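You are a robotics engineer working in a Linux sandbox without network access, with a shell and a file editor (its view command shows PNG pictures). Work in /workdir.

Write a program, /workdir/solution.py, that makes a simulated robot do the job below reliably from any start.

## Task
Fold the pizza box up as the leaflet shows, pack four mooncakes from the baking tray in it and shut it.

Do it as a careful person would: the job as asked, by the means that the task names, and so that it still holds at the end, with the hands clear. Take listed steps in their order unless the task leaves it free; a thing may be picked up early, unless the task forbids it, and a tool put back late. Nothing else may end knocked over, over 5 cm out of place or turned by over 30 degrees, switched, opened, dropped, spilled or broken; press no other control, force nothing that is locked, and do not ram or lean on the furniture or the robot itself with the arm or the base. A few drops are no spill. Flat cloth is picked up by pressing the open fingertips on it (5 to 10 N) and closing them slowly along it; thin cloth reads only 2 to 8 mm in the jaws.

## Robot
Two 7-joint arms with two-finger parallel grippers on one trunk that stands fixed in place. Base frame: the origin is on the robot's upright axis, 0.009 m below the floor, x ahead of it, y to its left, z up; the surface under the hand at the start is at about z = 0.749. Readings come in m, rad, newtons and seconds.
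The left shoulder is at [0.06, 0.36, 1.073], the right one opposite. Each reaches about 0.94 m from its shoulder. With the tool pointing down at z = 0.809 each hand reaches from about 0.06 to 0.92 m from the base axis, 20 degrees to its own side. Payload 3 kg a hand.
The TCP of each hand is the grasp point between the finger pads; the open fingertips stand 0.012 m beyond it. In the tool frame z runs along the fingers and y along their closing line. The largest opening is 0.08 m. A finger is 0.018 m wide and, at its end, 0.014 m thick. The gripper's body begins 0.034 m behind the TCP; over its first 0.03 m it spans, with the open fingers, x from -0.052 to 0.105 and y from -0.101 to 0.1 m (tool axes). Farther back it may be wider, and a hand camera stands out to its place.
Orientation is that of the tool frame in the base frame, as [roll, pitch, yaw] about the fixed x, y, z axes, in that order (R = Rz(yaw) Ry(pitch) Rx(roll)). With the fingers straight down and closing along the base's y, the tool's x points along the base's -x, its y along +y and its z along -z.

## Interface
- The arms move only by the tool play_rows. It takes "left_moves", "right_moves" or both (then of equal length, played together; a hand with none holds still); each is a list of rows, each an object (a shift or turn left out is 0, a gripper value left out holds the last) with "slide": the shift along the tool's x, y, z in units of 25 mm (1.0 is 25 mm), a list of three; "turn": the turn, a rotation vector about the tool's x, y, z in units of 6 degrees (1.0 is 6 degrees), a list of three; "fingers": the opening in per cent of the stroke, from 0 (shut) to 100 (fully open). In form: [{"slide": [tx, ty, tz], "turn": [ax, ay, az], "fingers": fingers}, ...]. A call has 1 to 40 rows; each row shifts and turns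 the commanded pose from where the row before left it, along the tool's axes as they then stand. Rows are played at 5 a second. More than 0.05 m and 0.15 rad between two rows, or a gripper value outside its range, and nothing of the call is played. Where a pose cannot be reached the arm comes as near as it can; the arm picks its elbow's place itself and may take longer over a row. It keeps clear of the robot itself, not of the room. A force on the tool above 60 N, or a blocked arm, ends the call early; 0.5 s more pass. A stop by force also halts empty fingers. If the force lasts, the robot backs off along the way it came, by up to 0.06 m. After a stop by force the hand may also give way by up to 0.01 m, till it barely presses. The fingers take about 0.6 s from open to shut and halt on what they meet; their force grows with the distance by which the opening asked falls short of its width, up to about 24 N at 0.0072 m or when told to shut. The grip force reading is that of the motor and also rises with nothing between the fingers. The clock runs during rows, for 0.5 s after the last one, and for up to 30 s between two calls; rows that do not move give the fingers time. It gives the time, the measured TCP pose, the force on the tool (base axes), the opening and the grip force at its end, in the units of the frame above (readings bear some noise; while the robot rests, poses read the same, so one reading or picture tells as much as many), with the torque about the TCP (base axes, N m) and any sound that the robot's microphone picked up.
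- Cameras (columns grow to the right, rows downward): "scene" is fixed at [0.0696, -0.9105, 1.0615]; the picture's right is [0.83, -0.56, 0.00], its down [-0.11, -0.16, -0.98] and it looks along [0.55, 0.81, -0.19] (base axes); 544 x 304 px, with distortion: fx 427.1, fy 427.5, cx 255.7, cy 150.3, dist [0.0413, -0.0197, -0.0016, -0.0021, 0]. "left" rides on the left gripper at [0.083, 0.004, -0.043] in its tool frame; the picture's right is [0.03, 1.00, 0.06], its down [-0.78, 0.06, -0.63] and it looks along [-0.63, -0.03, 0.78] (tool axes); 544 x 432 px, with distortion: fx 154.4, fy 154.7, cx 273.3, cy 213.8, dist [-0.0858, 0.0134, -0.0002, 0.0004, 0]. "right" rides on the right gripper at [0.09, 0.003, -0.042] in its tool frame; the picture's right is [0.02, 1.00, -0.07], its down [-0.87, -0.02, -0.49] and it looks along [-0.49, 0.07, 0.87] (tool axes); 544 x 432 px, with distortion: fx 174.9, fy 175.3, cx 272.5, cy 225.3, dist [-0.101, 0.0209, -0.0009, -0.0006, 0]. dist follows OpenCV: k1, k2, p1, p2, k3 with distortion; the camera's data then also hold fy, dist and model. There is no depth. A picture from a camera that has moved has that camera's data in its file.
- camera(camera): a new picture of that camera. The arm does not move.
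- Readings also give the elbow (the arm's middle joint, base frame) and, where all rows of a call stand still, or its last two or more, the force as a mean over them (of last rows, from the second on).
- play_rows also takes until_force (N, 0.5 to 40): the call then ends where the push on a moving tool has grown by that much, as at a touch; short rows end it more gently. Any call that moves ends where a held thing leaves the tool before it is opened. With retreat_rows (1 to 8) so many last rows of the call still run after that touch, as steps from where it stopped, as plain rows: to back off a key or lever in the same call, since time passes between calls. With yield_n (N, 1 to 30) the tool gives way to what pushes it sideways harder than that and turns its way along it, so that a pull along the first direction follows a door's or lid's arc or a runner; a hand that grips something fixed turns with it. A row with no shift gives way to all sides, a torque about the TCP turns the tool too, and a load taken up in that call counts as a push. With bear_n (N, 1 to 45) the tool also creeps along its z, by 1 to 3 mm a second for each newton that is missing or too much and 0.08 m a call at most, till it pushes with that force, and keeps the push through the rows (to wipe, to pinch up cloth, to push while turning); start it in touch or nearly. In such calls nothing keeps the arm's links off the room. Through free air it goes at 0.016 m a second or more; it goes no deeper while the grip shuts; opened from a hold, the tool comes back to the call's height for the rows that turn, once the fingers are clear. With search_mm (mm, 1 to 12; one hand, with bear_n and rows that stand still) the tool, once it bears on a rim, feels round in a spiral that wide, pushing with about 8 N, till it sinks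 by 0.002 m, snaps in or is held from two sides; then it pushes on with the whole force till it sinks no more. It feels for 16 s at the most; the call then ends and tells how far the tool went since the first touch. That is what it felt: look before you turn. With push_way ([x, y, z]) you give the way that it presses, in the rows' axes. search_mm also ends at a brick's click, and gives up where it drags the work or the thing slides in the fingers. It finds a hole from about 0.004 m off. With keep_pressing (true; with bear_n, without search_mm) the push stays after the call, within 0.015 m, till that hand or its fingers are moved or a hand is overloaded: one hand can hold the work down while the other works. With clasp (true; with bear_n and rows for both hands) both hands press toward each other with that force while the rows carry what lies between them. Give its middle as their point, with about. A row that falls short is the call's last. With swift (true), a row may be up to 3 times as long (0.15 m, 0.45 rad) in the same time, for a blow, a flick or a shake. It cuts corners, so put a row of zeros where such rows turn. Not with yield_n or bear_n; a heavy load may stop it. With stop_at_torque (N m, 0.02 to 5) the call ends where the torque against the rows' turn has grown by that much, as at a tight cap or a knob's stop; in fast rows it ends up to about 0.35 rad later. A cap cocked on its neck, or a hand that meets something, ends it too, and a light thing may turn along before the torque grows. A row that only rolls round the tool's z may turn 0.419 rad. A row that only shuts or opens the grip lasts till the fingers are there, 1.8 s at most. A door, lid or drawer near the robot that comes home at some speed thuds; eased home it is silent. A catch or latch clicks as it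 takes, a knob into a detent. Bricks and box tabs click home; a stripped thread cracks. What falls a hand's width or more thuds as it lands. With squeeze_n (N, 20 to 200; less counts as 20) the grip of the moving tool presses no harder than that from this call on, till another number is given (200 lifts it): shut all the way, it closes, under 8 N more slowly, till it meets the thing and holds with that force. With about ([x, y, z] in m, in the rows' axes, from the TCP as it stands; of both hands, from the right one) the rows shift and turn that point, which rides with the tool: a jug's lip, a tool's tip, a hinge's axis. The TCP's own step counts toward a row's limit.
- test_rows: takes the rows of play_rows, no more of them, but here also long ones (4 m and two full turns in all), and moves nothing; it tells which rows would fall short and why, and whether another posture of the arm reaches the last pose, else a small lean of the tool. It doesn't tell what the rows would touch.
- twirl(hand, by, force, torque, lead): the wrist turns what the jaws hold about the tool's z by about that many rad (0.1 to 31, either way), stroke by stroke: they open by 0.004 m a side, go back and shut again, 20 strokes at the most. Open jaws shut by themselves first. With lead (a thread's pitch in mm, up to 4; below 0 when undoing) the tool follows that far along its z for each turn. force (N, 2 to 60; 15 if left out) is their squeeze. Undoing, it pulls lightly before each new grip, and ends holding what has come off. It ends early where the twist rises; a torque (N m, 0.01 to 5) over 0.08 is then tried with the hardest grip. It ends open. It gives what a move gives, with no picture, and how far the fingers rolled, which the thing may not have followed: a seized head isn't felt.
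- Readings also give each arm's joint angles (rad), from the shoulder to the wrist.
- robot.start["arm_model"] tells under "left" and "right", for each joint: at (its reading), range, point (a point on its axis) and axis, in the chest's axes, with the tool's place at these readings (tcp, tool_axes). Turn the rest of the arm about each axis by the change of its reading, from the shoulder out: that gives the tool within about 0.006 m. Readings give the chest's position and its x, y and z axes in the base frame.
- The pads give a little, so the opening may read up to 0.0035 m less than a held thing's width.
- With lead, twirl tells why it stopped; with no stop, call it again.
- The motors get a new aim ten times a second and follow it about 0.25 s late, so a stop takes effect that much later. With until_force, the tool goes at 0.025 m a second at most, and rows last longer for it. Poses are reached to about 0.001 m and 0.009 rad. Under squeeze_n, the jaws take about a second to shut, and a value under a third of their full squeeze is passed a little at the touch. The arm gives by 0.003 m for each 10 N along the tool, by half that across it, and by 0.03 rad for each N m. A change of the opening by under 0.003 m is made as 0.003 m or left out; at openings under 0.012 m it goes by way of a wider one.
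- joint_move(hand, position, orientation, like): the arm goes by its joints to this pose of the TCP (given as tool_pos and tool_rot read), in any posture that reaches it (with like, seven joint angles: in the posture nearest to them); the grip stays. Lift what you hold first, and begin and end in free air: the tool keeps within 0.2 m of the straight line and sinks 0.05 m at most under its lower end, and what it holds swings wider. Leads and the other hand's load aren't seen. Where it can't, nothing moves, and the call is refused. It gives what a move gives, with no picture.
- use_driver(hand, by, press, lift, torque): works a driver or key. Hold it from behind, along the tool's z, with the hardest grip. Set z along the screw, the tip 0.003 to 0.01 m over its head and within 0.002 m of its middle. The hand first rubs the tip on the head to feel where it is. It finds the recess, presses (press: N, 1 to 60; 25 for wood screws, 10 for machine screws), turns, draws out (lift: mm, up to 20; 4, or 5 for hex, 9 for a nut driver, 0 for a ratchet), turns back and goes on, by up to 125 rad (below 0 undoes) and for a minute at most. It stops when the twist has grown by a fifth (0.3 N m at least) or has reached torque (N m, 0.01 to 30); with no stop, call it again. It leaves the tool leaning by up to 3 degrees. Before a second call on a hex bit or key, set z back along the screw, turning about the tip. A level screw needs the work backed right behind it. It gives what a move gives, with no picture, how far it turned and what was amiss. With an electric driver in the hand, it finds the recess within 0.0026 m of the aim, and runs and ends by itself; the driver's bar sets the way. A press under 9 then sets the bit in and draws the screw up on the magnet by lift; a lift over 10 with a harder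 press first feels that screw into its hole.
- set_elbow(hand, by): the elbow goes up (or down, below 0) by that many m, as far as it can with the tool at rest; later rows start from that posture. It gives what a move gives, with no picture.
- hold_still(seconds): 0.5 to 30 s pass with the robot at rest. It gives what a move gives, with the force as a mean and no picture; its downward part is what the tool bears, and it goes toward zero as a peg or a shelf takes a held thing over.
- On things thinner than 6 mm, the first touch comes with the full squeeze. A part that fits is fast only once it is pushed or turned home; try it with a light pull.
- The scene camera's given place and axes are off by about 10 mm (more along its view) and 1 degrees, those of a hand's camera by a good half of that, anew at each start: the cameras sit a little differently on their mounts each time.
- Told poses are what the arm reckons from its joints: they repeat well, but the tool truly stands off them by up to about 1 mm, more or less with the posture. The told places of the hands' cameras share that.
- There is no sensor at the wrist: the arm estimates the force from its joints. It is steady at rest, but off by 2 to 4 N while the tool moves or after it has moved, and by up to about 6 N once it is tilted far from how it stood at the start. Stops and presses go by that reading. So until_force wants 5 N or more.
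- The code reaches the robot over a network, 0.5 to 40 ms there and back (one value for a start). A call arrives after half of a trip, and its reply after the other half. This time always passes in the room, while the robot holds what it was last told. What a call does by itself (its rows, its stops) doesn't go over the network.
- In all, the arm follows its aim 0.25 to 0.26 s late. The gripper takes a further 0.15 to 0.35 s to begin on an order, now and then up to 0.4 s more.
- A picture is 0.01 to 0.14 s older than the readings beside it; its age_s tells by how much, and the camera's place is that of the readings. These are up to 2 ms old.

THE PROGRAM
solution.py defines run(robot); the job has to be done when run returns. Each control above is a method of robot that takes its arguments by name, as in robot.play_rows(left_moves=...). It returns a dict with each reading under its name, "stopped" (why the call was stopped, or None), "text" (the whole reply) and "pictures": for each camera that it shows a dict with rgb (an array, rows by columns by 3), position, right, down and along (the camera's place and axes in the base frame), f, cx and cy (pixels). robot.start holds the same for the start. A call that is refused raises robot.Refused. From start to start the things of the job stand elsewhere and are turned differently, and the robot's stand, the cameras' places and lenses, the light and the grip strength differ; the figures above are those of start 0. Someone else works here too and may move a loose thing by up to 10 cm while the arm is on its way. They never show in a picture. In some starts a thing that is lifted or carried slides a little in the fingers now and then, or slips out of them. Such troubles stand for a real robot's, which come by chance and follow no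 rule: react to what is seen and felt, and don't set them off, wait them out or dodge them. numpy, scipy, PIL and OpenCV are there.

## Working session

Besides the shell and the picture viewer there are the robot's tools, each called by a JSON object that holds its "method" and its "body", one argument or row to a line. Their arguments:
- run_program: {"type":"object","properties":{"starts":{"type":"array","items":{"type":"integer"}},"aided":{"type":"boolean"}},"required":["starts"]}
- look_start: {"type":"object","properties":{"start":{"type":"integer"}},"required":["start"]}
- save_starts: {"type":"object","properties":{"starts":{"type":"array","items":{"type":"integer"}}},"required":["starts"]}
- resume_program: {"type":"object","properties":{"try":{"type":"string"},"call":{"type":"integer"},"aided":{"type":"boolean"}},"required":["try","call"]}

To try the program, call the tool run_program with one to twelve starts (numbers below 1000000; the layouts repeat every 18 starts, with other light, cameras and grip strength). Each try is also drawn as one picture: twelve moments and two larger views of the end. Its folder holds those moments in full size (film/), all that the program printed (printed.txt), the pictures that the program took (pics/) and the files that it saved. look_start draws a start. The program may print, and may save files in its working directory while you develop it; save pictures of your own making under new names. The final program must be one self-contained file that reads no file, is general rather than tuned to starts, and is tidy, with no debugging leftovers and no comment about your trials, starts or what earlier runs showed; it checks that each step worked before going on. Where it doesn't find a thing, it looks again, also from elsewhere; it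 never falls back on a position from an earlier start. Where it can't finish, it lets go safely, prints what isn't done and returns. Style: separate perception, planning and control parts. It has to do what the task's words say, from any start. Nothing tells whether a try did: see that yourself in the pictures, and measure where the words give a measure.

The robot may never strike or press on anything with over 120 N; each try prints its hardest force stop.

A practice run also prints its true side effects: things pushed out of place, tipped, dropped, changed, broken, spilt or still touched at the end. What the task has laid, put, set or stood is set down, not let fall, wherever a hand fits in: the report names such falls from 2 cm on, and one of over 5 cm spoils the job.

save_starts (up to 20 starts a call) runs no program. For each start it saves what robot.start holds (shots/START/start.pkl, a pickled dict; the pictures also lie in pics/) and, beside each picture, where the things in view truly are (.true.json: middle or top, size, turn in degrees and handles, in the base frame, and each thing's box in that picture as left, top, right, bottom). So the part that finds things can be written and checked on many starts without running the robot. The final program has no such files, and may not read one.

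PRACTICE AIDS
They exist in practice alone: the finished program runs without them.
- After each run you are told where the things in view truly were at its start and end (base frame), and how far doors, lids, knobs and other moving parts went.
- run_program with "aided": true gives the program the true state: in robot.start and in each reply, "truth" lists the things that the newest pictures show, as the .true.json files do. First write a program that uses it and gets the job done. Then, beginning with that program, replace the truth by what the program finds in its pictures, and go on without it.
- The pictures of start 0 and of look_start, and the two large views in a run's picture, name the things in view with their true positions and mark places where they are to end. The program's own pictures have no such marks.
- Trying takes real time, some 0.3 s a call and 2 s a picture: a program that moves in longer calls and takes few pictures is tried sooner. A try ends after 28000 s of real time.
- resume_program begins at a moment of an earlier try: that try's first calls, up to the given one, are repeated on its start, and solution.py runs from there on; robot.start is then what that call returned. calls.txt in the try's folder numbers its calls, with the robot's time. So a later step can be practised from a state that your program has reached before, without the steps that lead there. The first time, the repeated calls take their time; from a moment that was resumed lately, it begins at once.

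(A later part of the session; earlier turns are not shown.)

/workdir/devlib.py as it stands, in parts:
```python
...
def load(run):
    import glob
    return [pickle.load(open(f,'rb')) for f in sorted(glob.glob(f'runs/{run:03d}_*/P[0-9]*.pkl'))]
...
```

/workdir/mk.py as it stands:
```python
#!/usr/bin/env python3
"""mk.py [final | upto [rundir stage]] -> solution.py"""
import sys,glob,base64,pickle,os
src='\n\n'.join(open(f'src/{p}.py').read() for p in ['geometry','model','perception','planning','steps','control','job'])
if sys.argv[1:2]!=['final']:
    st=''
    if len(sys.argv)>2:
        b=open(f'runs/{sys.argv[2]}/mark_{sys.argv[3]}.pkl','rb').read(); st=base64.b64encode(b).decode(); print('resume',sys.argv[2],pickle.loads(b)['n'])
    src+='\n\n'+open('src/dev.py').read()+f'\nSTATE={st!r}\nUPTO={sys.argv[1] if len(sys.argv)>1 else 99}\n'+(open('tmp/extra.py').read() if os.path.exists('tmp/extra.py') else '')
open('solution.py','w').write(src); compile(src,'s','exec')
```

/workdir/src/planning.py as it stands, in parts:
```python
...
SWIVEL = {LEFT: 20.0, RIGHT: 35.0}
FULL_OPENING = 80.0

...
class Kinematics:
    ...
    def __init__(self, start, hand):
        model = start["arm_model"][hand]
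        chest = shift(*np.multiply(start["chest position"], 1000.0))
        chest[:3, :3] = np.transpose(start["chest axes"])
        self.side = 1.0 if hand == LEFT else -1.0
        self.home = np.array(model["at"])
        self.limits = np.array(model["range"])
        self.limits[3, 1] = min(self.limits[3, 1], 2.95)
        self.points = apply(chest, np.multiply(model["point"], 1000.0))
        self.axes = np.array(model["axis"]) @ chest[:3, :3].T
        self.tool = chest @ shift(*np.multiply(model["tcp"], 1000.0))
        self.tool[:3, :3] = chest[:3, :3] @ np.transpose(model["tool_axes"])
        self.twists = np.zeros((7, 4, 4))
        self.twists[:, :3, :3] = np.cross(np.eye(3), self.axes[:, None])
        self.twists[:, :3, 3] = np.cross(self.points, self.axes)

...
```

```bash
cd /workdir && sed -i 's/        self.limits\[3, 1\] = min(self.limits\[3, 1\], 2.95)/        self.limits[3] = ELBOW_RANGE/; s/^FULL_OPENING = 80.0/ELBOW_RANGE = (0.7, 2.95)\nFULL_OPENING = 80.0/' src/planning.py && (./q tmp/plan.py 0 1 2 3 4 5 6 7 8 > tmp/p1.txt & ./q tmp/plan.py 9 10 11 12 13 14 15 16 17 > tmp/p2.txt; wait); cat tmp/p1.txt tmp/p2.txt; ./mk.py 99 056_start9 5
```

```text
0 562 -139 -69 |0> 506 -214 -104 slide -1 -90 -90  slide 1 -90 -90  [raise_front ar18] |2> 540 -214 -88 |4> 550 -226 -80 |6> 523 -214 -77 34s
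1 492 -52 -70 |0> 461 -114 -96 slide 1 -130 -90  [raise_front ar18] |2> 502 -114 -77 |4> 519 -114 -69 29s
2 503 -211 -106 |0> 451 -270 -100 slide 1 -90 -90  [raise_front ar18] |2> 499 -278 -82 |5> 547 -266 -82 |6> 506 -222 -82 31s
3 547 -152 -84 |0> 516 -114 -92 slide 1 -90 -90  [raise_front ar18] |2> 533 -114 -84 |4> 554 -114 -74 32s
4 557 -193 -155 |0> 489 -294 -106 slide 1 -50 -50 bo3 ed-79 |1> 496 -318 -108 |2> 489 -310 -84 |5> 554 -302 -87 |6> 499 -226 -87 31s
5 557 0 -89 |0> 609 -106 -100 slide 1 -90 -90  [raise_front ar18] |3> 568 -150 -92 |4> 589 -162 -81 |6> 586 -150 -81 31s
6 532 -189 -137 |0> 448 -314 -111 slide 1 -90 -90 th-2 bo2 ed-5 [crease_sides tr21] |1> 496 -314 -111 [lock_front th15] |2> 523 -326 -92 |4> 530 -326 -87 |5> 554 -318 -84 |6> 482 -242 -82 30s
7 535 -112 -95 |0> 516 -194 -104 slide 1 -90 -90  [raise_front ar18] |2> 554 -194 -90 |4> 564 -194 -80 |6> 554 -182 -80 31s
8 532 -240 -99 |0> 465 -258 -106 slide 1 -90 -90 th14 [raise_front ar18] |2> 462 -390 -84 |5> 551 -314 -90 |6> 489 -238 -85 34s
9 528 -246 -66 |0> 499 -238 -104 slide 1 -130 -90  [raise_front ar18] |2> 533 -238 -88 |4> 540 -238 -80 |6> 526 -206 -93 30s
10 597 -179 -95 |0> 503 -250 -106 slide 1 -90 -90  [raise_front ar18] |2> 537 -262 -90 |4> 544 -262 -82 |6> 510 -218 -82 30s
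11 610 -244 -98 |0> 503 -258 -108 slide 1 -90 -90  [raise_front ar18] |2> 544 -270 -92 |4> 554 -270 -84 |6> 540 -194 -84 31s
12 549 -170 -69 |0> 506 -270 -103 slide 1 -90 -90  [raise_front ar18] |2> 530 -282 -90 |4> 537 -294 -84 |5> 554 -294 -84 |6> 509 -218 -84 32s
13 489 -173 -96 |0> 451 -294 -98 slide 1 -90 -90  |1> 489 -338 -98 [raise_front jo10] |2> 503 -338 -90 |5> 558 -306 -92 |6> 496 -230 -92 31s
14 641 -210 -121 |0> 530 -270 -98 slide 1 -90 -90  [crease_sides ar21] |1> 544 -294 -98 |4> 551 -306 -87 |6> 554 -186 -86 31s
15 459 -280 -103 |0> 479 -282 -109 slide 1 -90 -90  [raise_front ar18] |2> 527 -302 -90 |4> 534 -302 -85 |5> 551 -302 -85 |6> 537 -194 -104 31s
16 491 -81 -99 |0> 561 -170 -108 slide 1 -90 -90  [raise_front ar18] |2> 592 -170 -100 |3> 582 -170 -100 |4> 606 -170 -84 |6> 585 -150 -84 32s
17 475 -211 -112 |0> 509 -226 -111 slide 1 -130 -90  [raise_front ar18] |2> 554 -226 -92 |4> 571 -238 -84 |6> 523 -206 -92 33s
resume 056_start9 102
```

{"method": "resume_program", "body": {
  "try": "056_start9",
  "call": 102,
  "aided": true
}}

```text
start 9: the program ran to its end; ended at 605 s after 229 calls; force stops 0; side effects: none; picture: runs/057_start9/film.png
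truly, at the start (base frame, m): pizza box middle [0.528, -0.246, 0.737], turned -156.0 degrees; mooncake middle [0.431, 0.164, 0.75], turned 68.0 degrees; pizza box inside top [0.529, -0.248, 0.739], turned -156.0 degrees; mooncake middle [0.48, 0.209, 0.75], turned 2.0 degrees; mooncake middle [0.558, 0.143, 0.75], turned 84.0 degrees; mooncake middle [0.482, 0.13, 0.75], turned -38.0 degrees; baking tray middle [0.493, 0.169, 0.742], turned -137.0 degrees; pizza box left side middle [0.625, -0.204, 0.737], turned to 0.0 degrees (shut 90.0, open 0.0); pizza box front wall middle [0.484, -0.144, 0.737], turned to -0.0 degrees (shut 90.0, open 0.0); pizza box left front ear middle [0.58, -0.101, 0.737], turned to -0.0 degrees (shut 90.0, open 0.0); pizza box wall top middle [0.473, -0.119, 0.737], turned to -0.0 degrees (shut 90.0, open 0.0); pizza box inner wall middle [0.462, -0.095, 0.737], turned to 0.0 degrees (shut 90.0, open 0.0); pizza box back wall middle [0.572, -0.348, 0.737], turned to -0.0 degrees (shut 90.0, open 0.0); pizza box left back ear middle [0.669, -0.305, 0.737], turned to 0.0 degrees (shut 90.0, open 0.0); box leaflet middle [0.82, -0.121, 0.868], turned -82.0 degrees; pizza box right side middle [0.431, -0.288, 0.737], turned to 0.0 degrees (shut 90.0, open 0.0)
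truly, at the end (base frame, m): pizza box middle [0.515, -0.262, 0.737], turned -168.0 degrees; mooncake middle [0.55, -0.282, 0.749], turned -52.0 degrees; pizza box inside top [0.516, -0.264, 0.739], turned -168.0 degrees; mooncake middle [0.493, -0.293, 0.749], turned -19.0 degrees; mooncake middle [0.539, -0.222, 0.749], turned -55.0 degrees; mooncake middle [0.478, -0.235, 0.749], turned -7.0 degrees; pizza box lid middle [0.535, -0.351, 0.853], turned to 56.2 degrees (shut 90.0, open 0.0); pizza box lid flap middle [0.526, -0.311, 0.942], turned to 34.9 degrees (shut 90.0, open 0.0); pizza box right lid wing middle [0.457, -0.349, 0.85], turned to 93.6 degrees (shut 90.0, open 0.0); pizza box left lid wing middle [0.605, -0.316, 0.85], turned to 92.7 degrees (shut 90.0, open 0.0); pizza box wall top middle [0.497, -0.181, 0.786], turned to 80.8 degrees (shut 90.0, open 0.0); pizza box back wall middle [0.537, -0.361, 0.756], turned to 52.0 degrees (shut 90.0, open 0.0); pizza box right back ear middle [0.48, -0.356, 0.761], turned to 87.6 degrees (shut 90.0, open 0.0); pizza box right side middle [0.436, -0.28, 0.761], turned to 90.6 degrees (shut 90.0, open 0.0); pizza box left back ear middle [0.587, -0.333, 0.762], turned to 86.8 degrees (shut 90.0, open 0.0); pizza box front wall middle [0.497, -0.177, 0.761], turned to 89.5 degrees (shut 90.0, open 0.0)
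truly, parts that move: pizza box left side turns from 90 (shut) to 0 (open) degrees: 0 at the start, 0 to 96.2 on the way, 88.7 at the end; pizza box front wall turns from 90 (shut) to 0 (open) degrees: -0 at the start, -0 to 90.6 on the way, 89.5 at the end; pizza box left front ear turns from 90 (shut) to 0 (open) degrees: -0 at the start, -0 to 103.9 on the way, 89.6 at the end; pizza box wall top turns from 90 (shut) to 0 (open) degrees: -0 at the start, -0 to 97.2 on the way, 80.8 at the end; pizza box inner wall turns from 90 (shut) to 0 (open) degrees: 0 at the start, 0 to 99.8 on the way, 98.2 at the end; pizza box back wall turns from 90 (shut) to 0 (open) degrees: -0 at the start, -0.1 to 90.5 on the way, 52 at the end; pizza box left back ear turns from 90 (shut) to 0 (open) degrees: 0 at the start, 0 to 156.6 on the way, 86.8 at the end; pizza box right side turns from 90 (shut) to 0 (open) degrees: 0 at the start, 0 to 139 on the way, 90.6 at the end
cakes 47.313018666767974 18.293884848687277 0.7936772046589018
cake [559.4 143.1 740.2] [554.  144.  740.2] 0.6838235294117647
cake [482.9 130.  740.2] [481.9 130.  740.2] 0.7589743589743589
cake [559.2 143.2 740.2] [554.  144.  740.2] 0.7058823529411765
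cake [558.8 143.1 740.2] [559.2 143.2 740.2] 0.6666666666666666
cake [431.9 164.5 740.2] [430.  164.  740.2] 0.8795180722891566
cake [480.5 209.2 740.2] [478.  208.  740.2] 0.8235294117647058
done 331 LOOK 0.42 #38,-1,1 y-0 BW=87(52)±3 LID=91(56)±3
```

```bash
cd /workdir && cut -c1-160 runs/057_start9/log.txt | sed 's/ t0 / /; s/ y-\?0 / /' | sed -n '1,/== 13/p'
```

```text
== 5 raise the front wall 102 [ 500.7 -243.5 -101.8]
103 l -190,60,131 e 0.1,-0.1,1.0 F 1,0,2 w0 #0,0,1 LS89 RS80 LFE56 RFE~56
104 r 50,87,63 e -0.4,-0.2,0.9 F 1,-0,-2 w3 #0,1,27 t14 LS54 RS~80 LFE56 RFE56
105 l -184,20,118 e 0.3,1.0,0.8 F -0,-1,1 w50 #-0,2,27 t14 LS54 RS~80 LFE56 RFE56
107 l -184,41,37 e 0.4,-0.0,0.2 F -0,0,1 w50 #-0,2,27 t14 LS54 RS~80 LFE56 RFE56
108 l -151,36,62 e -4.0,1.0,0.2 F -8,-2,1 w51 #4,3,26 t15 LS54 RS~80 LFE56 RFE56 FW8 WT10 IW9
109 l -148,35,63 e -0.7,0.8,1.1 F -3,-0,1 w3 #3,3,25 y1 t15 LS53 RS~80 LFE56 RFE56 FW14 WT21 IW21
110 l -138,41,52 e -3.5,0.4,1.5 F -6,0,4 w3 #3,-0,1 y1 LS67 RS~80 LFE57 RFE60 FW34 WT16 IW13
110 r 52,88,16 e 1.7,1.4,2.9 F 5,-1,4 w3 #3,-0,1 y1 LS67 RS~80 LFE57 RFE60 FW34 WT16 IW13
111 l -84,41,76 e -0.6,1.1,6.2 F -3,-0,11 w3 #3,-1,1 y1 LS67 RS70 LFE87 RFE88 FW85 WT10 IW6
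112 r 51,82,17 e 0.7,0.6,3.3 F 4,1,4 w3 #3,-0,1 y1 LS89 RS70 LFE89 RFE88 FW86 WT10 IW6
113 l -135,43,57 e -3.7,2.5,3.7 F -4,-0,7 w3 #2,1,1 LS89 RS70 LFE85 RFE66 FW41 WT10 IW9
114 l -132,40,53 e -0.3,0.0,0.5 F 0,1,1 w44 #0,0,1 LS89 RS70 LFE85 RFE64 FW40 WT8 IW7
115 l -163,40,105 e -0.9,0.3,0.0 F 1,-0,1 w44 #0,0,1 LS89 RS70 LFE85 RFE64 FW40 WT8 IW7
== 6 lock the inner wall 115 [ 500.7 -243.5 -101.8]
116 l -214,10,80 e 0.1,-0.3,0.1 F 0,-1,2 w44 #0,0,1 LS89 RS70 LFE85 RFE64 FW40 WT8 IW7
117 LOOK 0.92 #-0,-1,1 FW=40(40)±1 IW=10(7)±1 RS=69(70)±1
118 l -204,10,39 e 0.3,0.2,0.0 F 0,-0,1 w44 #-1,-1,1 LS89 RS70 LFE85 RFE64 FW40 WT8 IW7
119 l -116,10,72 e -0.3,-0.0,-0.5 F -1,-1,0 w44 #-0,-1,1 LS89 RS69 LFE89 RFE86 FW82 WT11 IW9
120 l -76,11,63 e -1.0,0.6,1.6 F -3,-0,3 w43 #1,-0,1 y1 LS89 RS81 LFE90 RFE105 FW91 WT58 IW20
121 l -71,11,35 e 0.5,1.0,3.0 F -1,-0,7 w44 #1,-0,1 y1 LS90 RS90 LFE90 RFE90 FW90 WT97 IW20
122 l -74,11,34 e 1.0,1.1,4.3 F 0,-0,9 w32 #-1,-1,1 LS90 RS90 LFE90 RFE90 FW89 WT97 IW28
123 l -79,10,12 e 2.7,0.4,2.4 F 5,3,4 w28 #-2,-1,1 LS90 RS90 LFE90 RFE90 FW90 WT97 IW60
124 l -80,11,13 e 1.6,0.8,2.7 F 0,1,5 w19 #-1,-1,1 LS90 RS89 LFE90 RFE90 FW90 WT81 IW85
125 l -81,10,13 e 0.2,-0.0,0.3 F -0,2,2 w17 #-1,-1,2 LS89 RS89 LFE90 RFE90 FW90 WT76 IW91
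126 l -83,10,13 e -0.6,-0.1,-0.5 F -3,0,0 w9 #1,-0,1 y1 LS89 RS89 LFE90 RFE90 FW90 WT81 IW100 heard: click, click
127 l -83,10,12 e 0.4,0.0,1.4 F -3,-0,4 w9 #1,-0,1 y1 LS89 RS89 LFE90 RFE90 FW90 WT81 IW100
128 l -83,10,12 e 0.4,0.0,1.4 F -3,-0,4 w9 #1,-0,1 y1 LS89 RS89 LFE90 RFE90 FW90 WT81 IW100
129 r 49,81,14 e -0.5,0.4,0.4 F 2,2,-2 w30 #2,-1,1 
130 r 60,80,69 e 0.1,-0.4,0.3 F 0,0,-2 w30 #2,-1,1 
== 7 fold the back ears in 130 [ 501.5 -244.3 -101.8]
131 l -77,24,12 e 0.4,0.6,1.5 F 0,1,4 w9 #7,33,1 y14 
131 r 44,125,69 e -0.8,-0.0,0.2 F 1,-1,-1 w30 #7,33,1 y14 
132 r 170,30,121 e -0.4,-0.4,1.2 F 0,1,-2 w80 #2,-1,1 
134 LOOK 0.96 #1,0,1 LBE=-0(1)±1
135 r 111,127,28 e -0.6,-0.0,-0.4 F 1,-0,-2 w40 #1,0,1 
136 r 60,67,29 e -0.2,-0.6,0.6 F 3,-0,-2 w40 #1,0,1 LBE134
137 r 60,75,29 e -0.1,0.1,0.5 F 3,-1,-2 w17 #1,-1,1 LBE157
138 wait #1,-1,1 LBE156
139 r 61,67,29 e 0.6,0.2,0.8 F 1,1,-2 w40 #1,0,1 LBE134
140 r 95,67,65 e 0.1,-0.6,-0.3 F 1,-1,-3 w40 #1,0,1 LBE87
141 r 170,28,120 e 0.5,-1.5,-0.3 F 2,1,-3 w80 #1,0,1 LBE87
142 LOOK 1.00 #1,1,1 RBE=-2(?)±1
143 r 111,-128,34 e 0.2,-0.0,0.5 F 1,-2,-1 w40 #1,-0,1 LBE~87
144 r 61,-67,29 e 0.5,-0.0,0.7 F 3,-0,-3 w40 #-0,1,1 LBE87 RBE133
145 r 60,-75,29 e 0.2,0.1,0.7 F 1,1,-2 w17 #1,1,1 LBE87 RBE157
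146 wait #1,1,1 LBE87 RBE157
147 r 60,-66,29 e 0.4,0.7,0.6 F 1,-1,-2 w40 #1,-0,1 LBE87 RBE134
148 r 95,-68,65 e 0.4,-0.7,0.2 F 1,1,-2 w40 #1,1,1 LBE87 RBE87
== 8 crease the back wall and the far wing 148 [ 531.2 -257.1  -88.2]
149 r 371,40,241 e 0.5,-0.2,0.6 F 0,-0,-4 w70 #1,-0,1 LBE87 RBE87
151 l -90,12,13 e 0.0,0.1,-0.6 F 1,1,1 w9 #-9,0,37 t25 LBE87 RBE87
152 r 287,99,158 e 0.2,0.2,-0.2 F 3,-4,-3 w70 #-9,0,37 t24 LBE~87 RBE~87
153 r 231,98,135 e -0.4,-0.3,-0.2 F 2,-2,-3 w70 #-9,0,37 t24 LBE~87 RBE~87
154 r 231,98,136 e -0.5,-0.6,0.1 F 2,-2,-1 w4 #-9,0,36 t24 LBE~87 RBE~87 LID-2 LW41
155 l -84,12,13 e -0.6,0.3,2.0 F -3,-2,4 w9 #-1,-1,3 y-1 t1 LBE~87 RBE~87 LID10 LW40
155 r 203,93,132 e 1.1,0.1,1.0 F 5,0,-1 w3 #-1,-1,3 y-1 t1 LBE~87 RBE~87 LID10 LW40
156 r 74,96,174 e -0.0,0.0,0.2 F 5,0,2 w3 #-0,-3,2 y-2 LBE~87 RBE~87 LID8 LW15
157 wait #-0,-3,2 y-2 LBE~87 RBE~87 LID8 LW15
158 r 196,93,136 e 0.2,0.1,0.4 F 1,0,1 w3 #-0,-2,1 y-1 LBE~87 RBE~87 LID7 LW40
159 r 203,74,131 e -0.6,-0.3,0.5 F -0,-0,-1 w3 #1,1,1 LBE~87 RBE~87 LID6 LW104
160 r 207,90,127 e 0.4,0.2,0.6 F 4,-1,1 w3 #-0,-2,1 y-1 LBE~87 RBE~87 LID5 LW50
161 r 206,89,127 e -0.1,-0.4,0.0 F 1,-2,-1 w60 #-0,-0,1 LBE~87 RBE~87 LW50
162 r 277,77,217 e -0.5,-0.4,0.0 F 1,-0,-2 w60 #-0,-0,1 LBE87 RBE~87 LW50
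== 9 crease the near wing 162 [ 531.2 -257.1  -88.2]
163 l -84,0,13 e 0.2,0.3,1.6 F 0,1,4 w9 #-0,-0,1 y8 LBE87 RBE~87 LW50
163 r 264,115,217 e -0.1,0.1,-0.4 F 1,0,-0 w60 #-0,-0,1 y8 LBE87 RBE~87 LW50
164 r 389,50,261 e -0.7,-0.2,0.6 F 0,-0,-2 w80 #1,1,1 LBE87 RBE87 BW32 LW~50
165 LOOK 0.82 #1,0,1 BW=32(32)±2 LID=-0(?)±2 LW=49(?)±3
166 r 295,-98,127 e 0.3,0.1,0.1 F 2,1,-2 w70 #1,0,1 LBE~87 RBE~87 BW~32 LW~50
167 r 235,-99,90 e -0.1,-0.5,0.8 F 3,0,-3 w70 #1,0,1 LBE~87 RBE~87 BW~32 LW~50
168 r 236,-99,90 e 0.1,-0.6,0.9 F 2,1,-2 w4 #-1,-1,1 y-1 LBE~87 RBE~87 BW~32 LW~50 RW40
169 r 223,-75,111 e 0.5,-0.3,0.6 F 2,-2,-2 w3 #-1,-1,1 y-1 LBE~87 RBE~87 BW~32 LID-4 LW~50 RW104
170 r 226,-89,108 e 1.1,0.1,1.2 F 4,-0,-1 w3 #-0,1,1 y1 LBE~87 RBE~87 BW~32 LID-3 LW~50 RW50
171 r 225,-89,107 e -0.2,0.2,0.1 F 1,1,-3 w61 #-0,0,1 LBE~87 RBE~87 BW~32 LID-3 LW~50 RW50
172 r 307,-77,184 e -0.1,-0.2,0.7 F 1,-1,-2 w61 #-1,-1,1 LBE87 RBE~87 BW~32 LID~-3 LW~50 RW50
== 10 crease the flap 172 [ 531.8 -257.5  -80.1]
173 r 390,50,260 e -0.0,0.3,0.2 F 1,-1,-4 w80 #-1,-1,1 LBE87 RBE87 BW33 LID~-3 LW~50 RW~50
174 LOOK 0.88 #-2,-1,1 BW=31(33)±2 LID=0(?)±2 LW=51(?)±2 RW=49(?)±2
175 r 308,0,153 e 0.3,0.2,0.2 F 2,-2,-2 w60 #-2,-1,1 LBE~87 RBE~87 BW~33 LID-3 LW50 RW~50
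176 r 284,-0,116 e 0.5,-0.0,0.4 F 3,-2,-3 w60 #-2,-1,1 LBE~87 RBE~87 BW~33 LID-3 LW50 RW~50
177 r 283,-0,115 e -0.5,-0.2,0.2 F -1,-2,-3 w3 #-1,-1,2 LBE~87 RBE~87 BW~33 LW50 RW~50 FL27
178 r 278,0,84 e -1.4,0.4,0.4 F -3,2,2 w3 #1,-1,4 t2 LBE~87 RBE~87 BW~33 LW50 RW50 FL110
179 r 270,-0,125 e 0.7,-0.4,-0.1 F 2,-0,-2 w3 #-1,-1,1 LBE~87 RBE~87 BW~33 LW50 RW~50 FL53
180 r 269,-0,126 e 0.2,-0.1,0.2 F 1,-0,-1 w50 #-2,-1,1 LBE~87 RBE~87 BW~33 LW50 RW~50 FL53
181 r 278,-1,196 e 0.3,-0.8,0.8 F 1,0,-2 w50 #-2,-1,1 LBE87 RBE~87 BW~33 LW~50 RW~50 FL53
182 r 390,50,260 e 0.1,-0.4,-0.1 F 0,-0,-3 w80 #-2,-1,1 LBE87 RBE87 BW31 LW~50 RW~50 FL~53
184 LOOK 0.93 #-1,-1,1 BW=29(31)±2 LID=2(?)±2 FL=49(?)±3
185 r 181,0,135 e 0.1,0.2,0.1 F 2,1,2 w0 #-1,-1,1 LBE~87 RBE~87 BW~31 LW50 RW50 FL53
187 r 255,-0,3 e 0.6,-0.1,-0.0 F 1,-0,4 w0 #-1,-1,1 LBE~87 RBE~87 BW~31 LW50 RW50 FL53
188 wait #-1,-1,1 LBE~87 RBE~87 BW~31 LW50 RW50 FL53
189 r 254,-1,113 e -0.2,-0.8,-0.4 F 0,-1,-2 w0 #-1,-1,1 LBE~87 RBE~87 BW~31 LW~50 RW50 FL53
== 11 square the wings 189 [ 532.  -258.3  -80.4]
190 r 183,78,121 e 0.6,-0.5,0.2 F 2,1,-1 w80 #-1,-1,1 LBE87 RBE~87 BW~31 LW50 RW~50 FL~53
192 LOOK 0.99 #1,0,1 BW=1(?)±0 LW=50(50)±2 RW=51(?)±5
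193 r 182,78,16 e -0.1,-0.4,-0.5 F 1,0,2 w80 #0,0,1 LBE87 RBE~87 LW50 RW~50 FL~53
194 r 181,78,11 e -0.6,-0.0,3.4 F 1,0,10 w80 #0,0,1 LBE87 RBE~87 LW50 RW~50 FL~53
195 r 213,44,9 e -2.8,0.9,4.3 F -4,1,10 w79 #1,-1,1 y-1 LBE~87 RBE~87 LW158 RW~50 FL53
196 wait #1,-1,1 y-1 LBE~87 RBE~87 LW158 RW~50 FL53
197 r 195,70,17 e -0.7,0.6,3.6 F -0,-1,8 w80 #1,-1,1 y-1 LBE87 RBE~87 LW94 RW~50 FL~53
198 r 197,69,117 e 0.6,-0.3,0.5 F 0,1,-2 w80 #1,0,1 LBE87 RBE~87 LW94 RW~50 FL~53
199 LOOK 0.96 #2,1,1 BW=0(?)±0 LW=94(94)±1 RW=50(?)±7
200 r 182,-78,121 e -0.3,0.2,0.4 F 1,1,0 w80 #2,1,1 LBE~87 RBE87 LW~94 RW50 FL~53
202 LOOK 0.99 #1,-2,1 BW=0(?)±0 LW=94(?)±1 RW=50(50)±2
203 r 182,-79,16 e -0.0,-0.4,-0.4 F 0,0,-1 w80 #1,-2,1 LBE~87 RBE87 LW~94 RW50 FL~53
204 r 182,-78,10 e -0.2,0.3,2.8 F 3,-3,11 w79 #1,-2,1 LBE~87 RBE87 LW~94 RW50 FL~53
205 r 214,-42,9 e -2.2,1.1,4.2 F -4,-2,12 w79 #2,-1,1 y1 LBE~87 RBE~87 LW~94 RW158 FL53
206 wait #2,0,1 y1 LBE~87 RBE~87 LW~94 RW158 FL53
207 r 195,-68,16 e -0.7,1.4,3.2 F 1,-0,9 w80 #2,0,1 y1 LBE~87 RBE87 LW~94 RW94 FL~53
208 r 196,-69,117 e 0.1,0.1,0.4 F 1,-0,-1 w80 #1,-1,1 LBE~87 RBE87 LW~94 RW94 FL~53
209 LOOK 0.96 #1,-1,1 BW=-0(?)±0 LW=93(?)±1 RW=94(94)±1
== 12 raise the back wall 209 [ 533.  -255.6  -80.3]
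210 l -119,-12,12 e 0.0,0.3,1.1 F 2,1,5 w9 #-35,-22,1 LBE~87 RBE87 LW~94 RW94 FL~53
210 r 161,-91,117 e 0.3,0.3,0.3 F 2,1,0 w80 #-35,-22,1 LBE~87 RBE87 LW~94 RW94 FL~53
211 r 301,-0,150 e 0.7,-0.2,-0.5 F 1,-1,-3 w0 #1,-2,1 LBE87 RBE~87 LW94 RW~94 FL53
212 r 383,-0,135 e 0.6,-0.1,0.5 F 1,-4,-6 w0 #1,-2,1 LBE87 RBE87 LW~94 RW~94 FL53
214 l -88,9,14 e 0.2,-0.2,-0.1 F 1,-1,1 w9 #-8,-2,38 t25 LBE87 RBE87 LW~94 RW~94 FL53
215 r 253,1,125 e 0.4,0.6,0.1 F 3,-4,-6 w0 #-8,-2,37 t24 LBE~87 RBE~87 LW94 RW94 FL53
216 l -83,10,13 e -0.2,0.3,1.6 F 1,-0,5 w9 #1,-2,1 LBE~87 RBE~87 LID4 LW94 RW94 FL53
216 r 216,-0,139 e 1.1,-0.2,0.3 F 4,-3,-6 w0 #1,-2,1 LBE~87 RBE~87 LID4 LW94 RW94 FL53
217 r 73,-0,189 e 0.6,-0.4,0.6 F 3,-3,-5 w0 #1,-2,1 LBE~87 RBE~87 LID8 LW94 RW94 FL53
218 wait #1,-2,1 LBE~87 RBE~87 LID8 LW94 RW94 FL53
219 r 254,-0,87 e -0.5,-0.0,0.2 F 2,-3,-5 w0 #1,-2,1 LBE~87 RBE~87 LW94 RW94 FL53
220 r 354,0,126 e -0.2,0.0,-0.0 F 1,-3,-5 w0 #1,-2,1 LBE87 RBE87 LW~94 RW~94 FL53
== 13 pack the cakes 220 [ 506.  -223.6  -80.3]
```

```bash
cd /workdir && cut -c1-180 runs/057_start9/log.txt | sed 's/ t0 / /; s/ y-\?0 / /; s/[LR]BE~\?8[0-9] //g' | sed -n '/== 14/,$p'
```

```text
== 14 shut the lid 306 [ 505.1 -224.9  -80.4]
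307 l -113,0,112 e 0.4,0.1,0.3 F -1,-0,0 w70 #-0,-1,1 BW~40 LW94 RW~94 FL53
309 r 390,49,260 e 0.2,-0.6,-0.2 F 3,-1,-4 w80 #-0,-1,1 BW~40 LW~94 RW~94 FL53
311 LOOK 0.94 #1,0,1 BW=39(?)±1 LID=1(?)±2
312 l -104,-1,37 e -0.4,-0.5,-0.4 F -1,-2,0 w70 #1,0,1 BW~40 LW~94 RW~94 FL53
313 l -92,-0,38 e 0.0,-0.3,0.4 F -1,-2,0 w70 #1,0,1 BW~40 LW~94 RW~94 FL53
314 r 259,-1,89 e 0.2,-0.6,-0.8 F 3,-2,-5 w0 #1,0,1 BW~40 LW94 RW94 FL53
315 r 57,-1,176 e 0.5,-0.8,-0.1 F 4,-3,-5 w0 #2,5,1 y2 BW~40 LID15 LW94 RW94 FL53
316 r 47,0,86 e 0.9,0.1,0.1 F 3,-3,-1 w0 #2,5,1 y2 RBE90 BW90 LID50 LW94 RW94 FL~53
317 r 46,0,87 e 0.1,0.2,1.2 F 0,-3,3 w78 #16,6,1 y2 BW87 LID87 LW~94 RW94 FL50
318 r 54,2,69 e 1.4,1.8,11.5 F -1,-1,30 w76 #32,7,1 y2 BW87 LID90 LW~94 RW94 FL20
319 l -105,0,91 e 0.5,0.4,0.5 F -1,-0,0 w70 #32,7,1 y2 BW87 LID90 LW93 RW94 FL20
320 l -74,0,73 e -0.6,0.4,0.4 F -1,2,1 w70 #32,7,1 y2 BW87 LID90 LW~93 RW94 FL20
321 l -77,0,62 e 0.1,0.5,-0.2 F -1,1,1 w70 #32,7,1 y2 BW87 LID90 LW~93 RW94 FL20
321 r 51,2,63 e 0.7,2.3,11.1 F -1,-0,25 w78 #32,7,1 y2 BW87 LID90 LW~93 RW94 FL20
322 l -105,-0,67 e -0.0,-0.2,-0.3 F -2,0,0 w70 #32,7,1 y2 BW87 LID90 LW93 RW94 FL20
323 r 49,2,54 e 0.4,2.2,10.5 F 1,0,23 w80 #32,8,1 y2 BW87 LID90 LW93 RW94 FL19
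324 wait #32,8,1 y2 BW87 LID90 LW93 RW94 FL17
325 r 55,3,54 e -1.3,2.8,10.2 F -5,-1,24 w78 #38,8,1 y2 BW87 LID91 LW93 RW94 FL17
326 r 56,0,102 e -0.2,0.2,-1.1 F 0,0,-2 w80 #40,5,1 y2 BW85 LID72 LW93 RW94 FL35
== 15 check 326 [ 503.6 -223.9  -80.2]
327 r 206,0,162 e 0.1,0.2,-1.0 F 0,0,-0 w80 #40,5,1 y2 BW52 LID56 LW93 RW94 FL35
328 l -126,-0,117 e -0.5,-0.0,-0.3 F 0,-1,0 w70 #40,5,1 y2 BW52 LID56 LW93 RW94 FL35
329 l -60,-119,149 e -0.0,0.8,-0.7 F -2,-0,1 w80 #40,5,1 y2 BW52 LID56 LW93 RW94 FL35
331 LOOK 0.42 #38,-1,1 BW=87(52)±3 LID=91(56)±3
```

View /workdir/runs/057_start9/film.png

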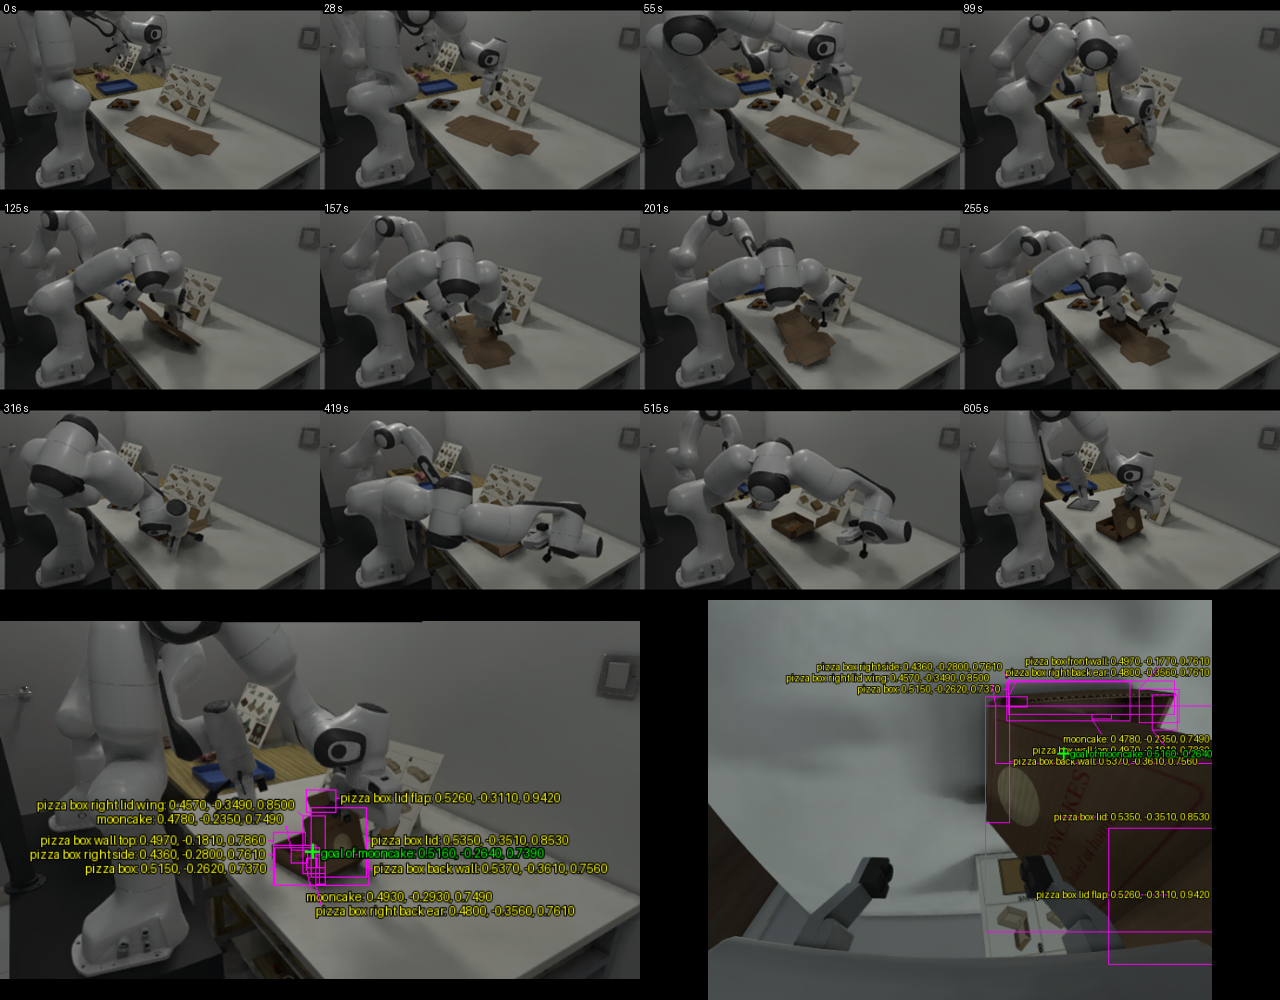

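```bash
cd /workdir && cut -c1-150 runs/057_start9/log.txt | sed 's/#.*FL~\?53//' | sed -n '/== 13/,/== 14/p' | head -40; ls runs/054*/ ; grep -n "span\|grip" old/*.py | grep -i "span" | head
```

```text
== 13 pack the cakes 220 [ 506.  -223.6  -80.3]
221 l -83,10,13 e -0.2,0.3,1.6 F 1,-1,1 w30 
222 l -83,9,121 e -0.5,-0.1,-0.5 F 0,-1,1 w30 
223 l -61,-20,169 e -0.7,0.3,-0.7 F 1,1,0 w80 
225 LOOK 0.95 #-0,-1,1 y0 BW=40(?)±1
226 l -384,89,146 e -0.2,0.1,0.4 F 1,-1,2 w80 
229 l -392,67,96 e 0.1,-0.6,-0.1 F -0,-0,2 w80 
232 l -357,61,83 e -0.2,-0.4,-0.3 F 0,-0,2 w80 
235 l -355,110,50 e 0.7,-0.0,-0.4 F 1,-1,1 w80 
237 l -354,37,50 e -0.2,0.1,-0.0 F 1,0,1 w80 
240 l -354,37,36 e -0.8,-0.4,0.1 F -1,-0,2 w58 
241 l -354,38,13 e -0.2,0.1,-0.2 F 0,-1,1 w58 
242 l -354,37,13 e -0.2,-0.1,-0.2 F 0,-1,1 w45 
244 l -354,38,70 e -0.7,0.1,-0.5 F -0,-1,0 w45 
246 l 30,31,71 e 0.0,0.7,0.8 F -0,-0,0 w45 
249 l 30,30,13 e -0.3,-0.3,0.1 F -0,-0,1 w45 
250 l 30,30,12 e -0.3,-0.4,-0.1 F 0,-1,2 w54 
251 l 30,30,103 e -0.0,0.4,0.1 F 1,-0,0 w54 
252 l -384,89,145 e 0.2,0.3,-0.1 F -0,-1,0 w80 
255 l -354,110,50 e 1.8,-0.2,0.4 F -0,-1,1 w80 
257 l -353,115,50 e 0.4,0.1,0.1 F -1,-1,1 w80 
259 l -353,114,35 e 0.2,-0.3,-0.2 F 0,-0,1 w58 
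260 l -353,114,14 e 0.2,-0.2,0.1 F -1,-1,-1 w58 
261 l -353,114,14 e 0.2,-0.2,0.1 F -1,-1,-1 w45 
263 l -354,114,70 e -0.5,-0.3,-0.3 F 1,0,-0 w45 
265 l 30,-30,71 e 0.2,-0.3,0.6 F 0,-0,1 w45 
268 l 30,-30,13 e -0.2,0.3,0.1 F 0,-0,-1 w45 
269 l 30,-30,12 e -0.2,0.3,-0.1 F -0,0,-0 w54 
270 l 30,-30,103 e -0.5,-0.1,0.1 F 0,-0,1 w54 
271 l -384,89,146 e -0.6,-0.2,0.5 F 3,-1,1 w80 
274 l -396,-9,50 e 0.2,-0.2,0.3 F 1,0,0 w80 
277 l -396,-7,35 e 0.2,-0.2,-0.2 F -0,-1,1 w58 
278 l -396,-7,14 e 0.2,-0.6,0.3 F 0,-0,0 w58 
279 l -396,-7,14 e -0.3,0.3,0.6 F 0,-0,1 w45 
281 l -396,-7,70 e -0.2,0.3,-0.7 F 1,0,0 w45 
283 l -30,29,70 e 0.0,-0.7,-0.1 F 0,-0,0 w45 
286 l -30,30,13 e 0.2,0.2,0.4 F 0,0,2 w46 
287 l -30,30,12 e -0.2,-0.0,-0.1 F 0,0,2 w54 
288 l -30,30,102 e -0.3,-0.1,-0.4 F 0,0,2 w54 
289 l -384,89,145 e 0.1,0.0,-0.1 F 1,-0,1 w80 
P000.pkl
P001.pkl
P002.pkl
P003.pkl
P004.pkl
P005.pkl
P006.pkl
P007.pkl
P008.pkl
P009.pkl
P010.pkl
P011.pkl
P012.pkl
P013.pkl
P014.pkl
P015.pkl
P016.pkl
P017.pkl
P018.pkl
P019.pkl
P020.pkl
P021.pkl
P022.pkl
P023.pkl
P024.pkl
P025.pkl
P026.pkl
P027.pkl
P028.pkl
P029.pkl
P030.pkl
P031.pkl
P032.pkl
P033.pkl
calls.txt
film
film.png
mark_bent.pkl
mark_over.pkl
mark_packed.pkl
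mark_pressed.pkl
mark_raised.pkl
mark_span.pkl
mark_stop.pkl
mark_tucked.pkl
pics
printed.txt
solution.py
```

```bash
cd /workdir && grep -n "def span\|def back_pose\|def behind\|def stop\|def on_" runs/054*/solution.py; sed -n "/mark('packed')/,\$p" runs/054*/solution.py | cut -c1-260 | grep -v "^STATE" | head -70; cut -c1-170 runs/054*/printed.txt | tail -42
```

```text
    a.grip(LEFT,30); a.rel(LEFT,(0,0,110)); cakes(a); look(); a.mark('packed')
    a.jump(LEFT,STOP(-110,110),w=70); a.go(LEFT,[STOP(-100,46)]); a.go(LEFT,[STOP(-88,46)],30); a.pic('left'); a.mark('stop')
    a.go(RIGHT,[BACK2(31,0,210,63),BACK2(31,0,145,63)])
    a.go(RIGHT,[BACK2(*s) for s in ((50,0,145,63),(55,0,148,66,-45),(60,0,150,70,-90),(75,1,150,70,-90),(88,4,145,70,-90),(90,15,130,65,-90))],80); look()
    a.go(RIGHT,[BACK2(*s) for s in ((90,30,90,55,-90),(90,40,70,48,-90),(90,50,55,42,-90))],80); look(); a.grip(RIGHT,80)
    a.go(RIGHT,[SPAN(52,6,48),SPAN(55,3),SPAN(62),SPAN(70)],60); look(); a.pic('left'); a.mark('span')
    a.go(LEFT,[STOP(-118,46),STOP(-115,85,55),STOP(-100,98,55)],60); look(LEFT)
    for f in (60,80,100,112):
        p=apply(LIDP(90,70)@shift(163.9)@turn('y',-f),(26,0,-1.5)); a.go(LEFT,[STOP(p[0],p[2],55)],30); look(LEFT)
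    a.mark('bent')
    a.move({LEFT:[a.box@STOP(-72,70,55)],RIGHT:[a.box@SPAN(79.5)]},20); look()
    a.go(LEFT,[STOP(-100,75,55)],30); look(LEFT); a.mark('tucked')
    a.go(RIGHT,[SPAN(85),SPAN(93)],30); look(); a.robot.hold_still(seconds=8); a.mark('pressed')
    a.rel(RIGHT,(8,0,0),20); look(); a.rel(RIGHT,(0,0,60),30); look()
198 r 260,-1,84 e 0.5,-1.0,1.3 F 0,-1,-2 w0 #1,-0,1 y0 t0 BW~-3 LID-3 LW51 RW50 FL52
203 r 182,78,11 e -0.1,-0.1,3.8 F 0,-2,6 w80 #1,-0,1 y0 t0 LW51 RW~50 FL~52
205 r 215,45,9 e -1.1,1.6,5.0 F -4,1,7 w80 #1,-2,1 y-1 t0 LW155 RW~50 FL52
208 r 196,70,17 e -0.3,0.4,4.1 F 0,-1,4 w79 #1,-2,1 y-1 t0 LW92 RW~50 FL~52
214 r 183,-79,11 e 1.3,-0.7,3.7 F 2,-4,8 w79 #1,-0,1 y0 t0 LW~92 RW50 FL~52
216 r 215,-44,10 e -0.4,-0.3,4.3 F -4,-1,6 w80 #1,-0,1 y0 t0 LW92 RW159 FL52
219 r 196,-69,17 e 0.5,0.5,3.7 F -2,-0,4 w80 #1,-0,1 y0 t0 LW~92 RW94 FL~52
MARK over 220
225 r 252,0,127 e 0.8,0.1,2.4 F -2,-1,-2 w0 #-7,-1,38 y0 t24 LW92 RW94 FL52
228 r 74,-1,183 e 1.1,-0.6,1.9 F 0,-1,-2 w0 #1,-0,2 y0 t0 LID8 LW92 RW94 FL52
231 r 254,-0,88 e 0.1,0.0,1.8 F -1,-2,-3 w0 #0,-0,1 y0 t0 LW92 RW94 FL52
MARK raised 232
283 r 335,1,128 e 1.4,0.6,2.3 F -1,-0,-2 w0 #-0,-1,1 y0 t0 BW40 LW~92 RW94 FL52
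MARK packed 283
MARK stop 287
290 r 58,-1,178 e 1.7,-1.0,2.1 F -1,-2,-2 w0 #1,-1,1 y0 t0 BW90 LID14 LW92 RW94 FL52
292 r 48,-1,88 e 2.0,-1.0,1.7 F -1,-0,1 w0 #1,-1,1 y0 t0 BW90 LID47 LW92 RW94 FL~52
295 r 54,-1,60 e 1.5,-0.7,1.6 F 2,-0,1 w79 #0,-0,1 y0 t0 BW90 LID68 LW92 RW94 FL52
MARK span 296
298 l -106,0,93 e -0.7,0.2,2.0 F 1,0,1 w70 #0,-0,1 y0 t0 BW90 LID68 LW~92 RW94 FL52
300 l -94,0,84 e -0.9,0.3,1.8 F 0,1,1 w70 #0,-0,1 y0 t0 BW90 LID67 LW~92 RW94 FL67
302 l -87,0,78 e -0.3,0.2,1.9 F 0,1,2 w70 #0,-0,1 y0 t0 BW90 LID68 LW~92 RW94 FL80
304 l -80,-0,74 e -1.3,-0.1,1.6 F -0,-1,3 w70 #0,-0,1 y0 t0 BW88 LID70 LW~92 RW94 FL93
306 l -75,1,74 e -2.0,0.5,2.1 F -2,1,3 w70 #0,-0,1 y0 t0 BW88 LID70 LW~92 RW94 FL101
MARK bent 306
308 r 52,-1,54 e 2.2,-0.8,2.1 F 3,-2,-2 w80 #-0,-1,1 y0 t0 BW87 LID81 LW~92 RW94 FL92
310 l -107,0,69 e -1.4,0.0,1.5 F 3,-0,1 w70 #-1,-1,1 y0 t0 BW87 LID81 LW~92 RW94 FL92
MARK tucked 310
312 r 49,-1,46 e 1.1,-0.8,2.7 F 0,-1,1 w80 #-1,-1,1 y0 t0 BW88 LID93 LW~92 RW94 FL87
MARK pressed 313
315 r 57,-0,45 e 1.1,-0.2,1.9 F -1,-1,1 w80 #-1,-1,1 y0 t0 BW88 LID94 LW~92 RW94 FL85
317 r 57,-1,105 e 1.0,-0.8,1.8 F -0,-1,-2 w80 #-1,-1,1 y0 t0 BW88 LID94 LW~92 RW94 FL85
```

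```bash
cd /workdir && grep -n -A7 "def BACK2\|def SPAN" runs/054*/solution.py | cut -c1-200; grep -n -A4 "def grip" runs/054*/solution.py | cut -c1-200; sed -n 288,296p runs/054*/calls.txt | cut -c1-200
```

```text
422:def BACK2(bw,lid,a0,lean,cam=0,off=0):
423-    L=LIDP(bw,lid); p=tool(apply(L,(a0,0,-1.5-off)),cam,lean,0); n=L[:3,2]
424-    return shift(*(-n*(9*abs(n@p[:3,0])+14*abs(n@p[:3,1]))))@p
425:def SPAN(th,dx=0,zr=40):
426-    e=90-th; lam=e+np.degrees(np.arcsin((1.5+(49.5-zr)*cos(e)-1.5*sin(e))/80))
427-    return tool((88.1+dx,0,zr),-90,lam,0,tip=(0,-40,12))
428-def STOP(x,z,lean=65): return tool((x,0,z),0,lean,180,tip=(9,0,12))
429-def cakes(a):
430-    for sx,sy in ((1,1),(1,-1),(-1,1),(-1,-1)):
431-        a.move({LEFT:[tool((540,170,749+120),150)]},grip={LEFT:58}); a.pic('left')
432-        C=[np.array(k['centre'][:2])*1000 for k in a.robot.cakes if k['centre'][1]>0] or [np.array([500,200.])]
247:    def grip(self, hand, opening, **options):
248-        rows = [{"fingers": 100.0 * opening / FULL_OPENING}, {}, {}]
249-        self._note(self.robot.play_rows(**{hand + "_moves": rows}, **options))
250-
251-    def joints(self, hand):
--
324:    def grip(s,h,*a,**k):
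325-        Arms.grip(s,h,*a,**k)
326-        if not s.quiet: s.show(h)
327-    def go(s,h,poses,speed=200,w=None,**k):
328-        s.move({h:[s.box@p for p in poses]},speed,grip=None if w is None else {h:w},**k)
288 420.5 s play_rows
289 426.6 s play_rows
290 426.6 s camera
291 428.5 s play_rows
292 428.5 s camera
293 430.5 s play_rows
294 432.0 s play_rows
295 432.0 s camera
296 432.0 s camera
```

```bash
cd /workdir && cat > tmp/q.py <<'E'
from kin import *
for f in sorted(glob.glob('runs/057_start9/P*.pkl')):
    p=pickle.load(open(f,'rb')); st=p['state']
    if 226<p['n']<306:
        tp=np.array(st['left_tool_pos'])*1000
        C=[t for t in p['truth'] if t['name']=='mooncake']
        c=min(C,key=lambda t:np.linalg.norm(np.array(t['centre'])*1000-tp))
        print(p['n'],st['left_gripper_width'],st['left_finger_force'],st['left_ft_force'],np.array(c['centre'])*1000-tp,c['size'],c.get('tilt'))
print(c)
E
./q tmp/q.py; grep -l "dent" runs/*/printed.txt | head; ls runs | tr '\n' ' ' | cut -c1-900
```

```text
228 0.0799 0.1 [-0.3, -0.7, 1.1] [  26.2  -25.8 -143. ] [0.048, 0.048, 0.021] 0
231 0.0799 0.0 [-1.7, 0.7, 1.0] [-25.   35.9 -94.3] [0.048, 0.048, 0.021] 0
234 0.0799 0.1 [-0.3, -0.1, 0.6] [-24.4  -6.4 -81.6] [0.048, 0.048, 0.021] 0
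236 0.0799 0.2 [-0.4, -1.1, 1.2] [  3.9  -0.3 -47.8] [0.048, 0.048, 0.021] 0
239 0.0799 0.0 [0.3, -0.7, 0.5] [  0.    0.  -48.1] [0.048, 0.048, 0.021] 0
243 0.0451 2.8 [-0.8, -0.2, 1.1] [ -0.8  -0.2 -11.5] [0.048, 0.048, 0.021] 0
245 0.0451 2.0 [-1.1, 0.1, 0.0] [ -0.9  -0.7 -11.2] [0.048, 0.048, 0.021] 0
248 0.0451 2.4 [0.0, -1.1, -0.2] [ -1.1   0.3 -10.9] [0.048, 0.048, 0.021] 0
254 0.0799 0.0 [-1.5, 0.1, -0.9] [  26.   -24.7 -142.9] [0.048, 0.048, 0.021] 0
256 0.0799 0.1 [-0.7, 0.2, 1.2] [  3.9   0.8 -48.6] [0.048, 0.048, 0.021] 0
258 0.0799 0.0 [-0.7, 0.4, 0.6] [ -1.3   0.2 -48.3] [0.048, 0.048, 0.021] 0
262 0.0451 2.1 [-0.9, 0.5, -1.4] [ -0.6   0.2 -11.8] [0.048, 0.048, 0.021] 0
264 0.0451 2.5 [0.4, -0.7, -0.4] [ -0.4   0.5 -11.4] [0.048, 0.048, 0.021] 0
267 0.0451 1.6 [0.1, -0.2, 0.4] [  0.7   0.6 -11.9] [0.048, 0.048, 0.021] 0
273 0.0799 0.0 [-0.2, -1.3, 1.3] [ -52.    40.3 -143.5] [0.048, 0.048, 0.021] 0
276 0.0799 0.0 [-0.3, -0.1, 0.8] [  1.1   0.1 -48.1] [0.048, 0.048, 0.021] 0
280 0.0451 2.5 [0.0, -0.2, 1.0] [ -1.2   0.1 -12.3] [0.048, 0.048, 0.021] 0
282 0.0451 3.2 [0.5, -0.6, 0.2] [ -0.2  -0.8 -11. ] [0.048, 0.048, 0.021] 0
285 0.0451 2.7 [0.5, -1.0, 1.5] [  0.1   0.1 -12.3] [0.048, 0.048, 0.021] 0
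291 0.0799 0.1 [-0.7, -0.2, 1.2] [ -51.7   40.4 -143.3] [0.048, 0.048, 0.021] 0
294 0.0799 0.1 [-0.3, -0.4, 0.3] [  1.7   1.1 -48.6] [0.048, 0.048, 0.021] 0
298 0.0451 2.7 [-0.6, -0.9, 0.6] [ -2.3   0.9 -11.3] [0.048, 0.048, 0.021] 0
300 0.0451 2.2 [-0.4, -0.2, 0.0] [ -1.5   0.2 -10.4] [0.048, 0.048, 0.021] 0
303 0.0451 2.9 [-1.8, -0.1, -0.1] [ -1.4   1.6 -11.6] [0.048, 0.048, 0.021] 0
{'name': 'mooncake', 'centre': [0.469, -0.199, 0.807], 'size': [0.048, 0.048, 0.021], 'yaw': -10.0, 'tilt': 0, 'foot_top_z': [0.797, 0.818]}
002_start0 003_start0 004_start0 005_start0 006_start0 007_start0 008_start0 009_start0 010_start0 011_start0 012_start0 013_start0 014_start0 015_start0 016_start0 017_start0 018_start0 019_start0 020_start0 021_start0 022_start0 023_start0 024_start0 025_start0 026_start0 027_start0 028_start0 029_start0 030_start0 031_start0 032_start0 033_start0 034_start0 035_start0 036_start0 037_start0 038_start0 039_start0 040_start0 041_start0 042_start0 043_start0 044_start0 045_start0 046_start0 047_start0 048_start0 049_start0 050_start0 051_start0 052_start0 053_start0 054_start0 055_start0 055_start15 055_start4 055_start9 056_start9 057_start9 
```

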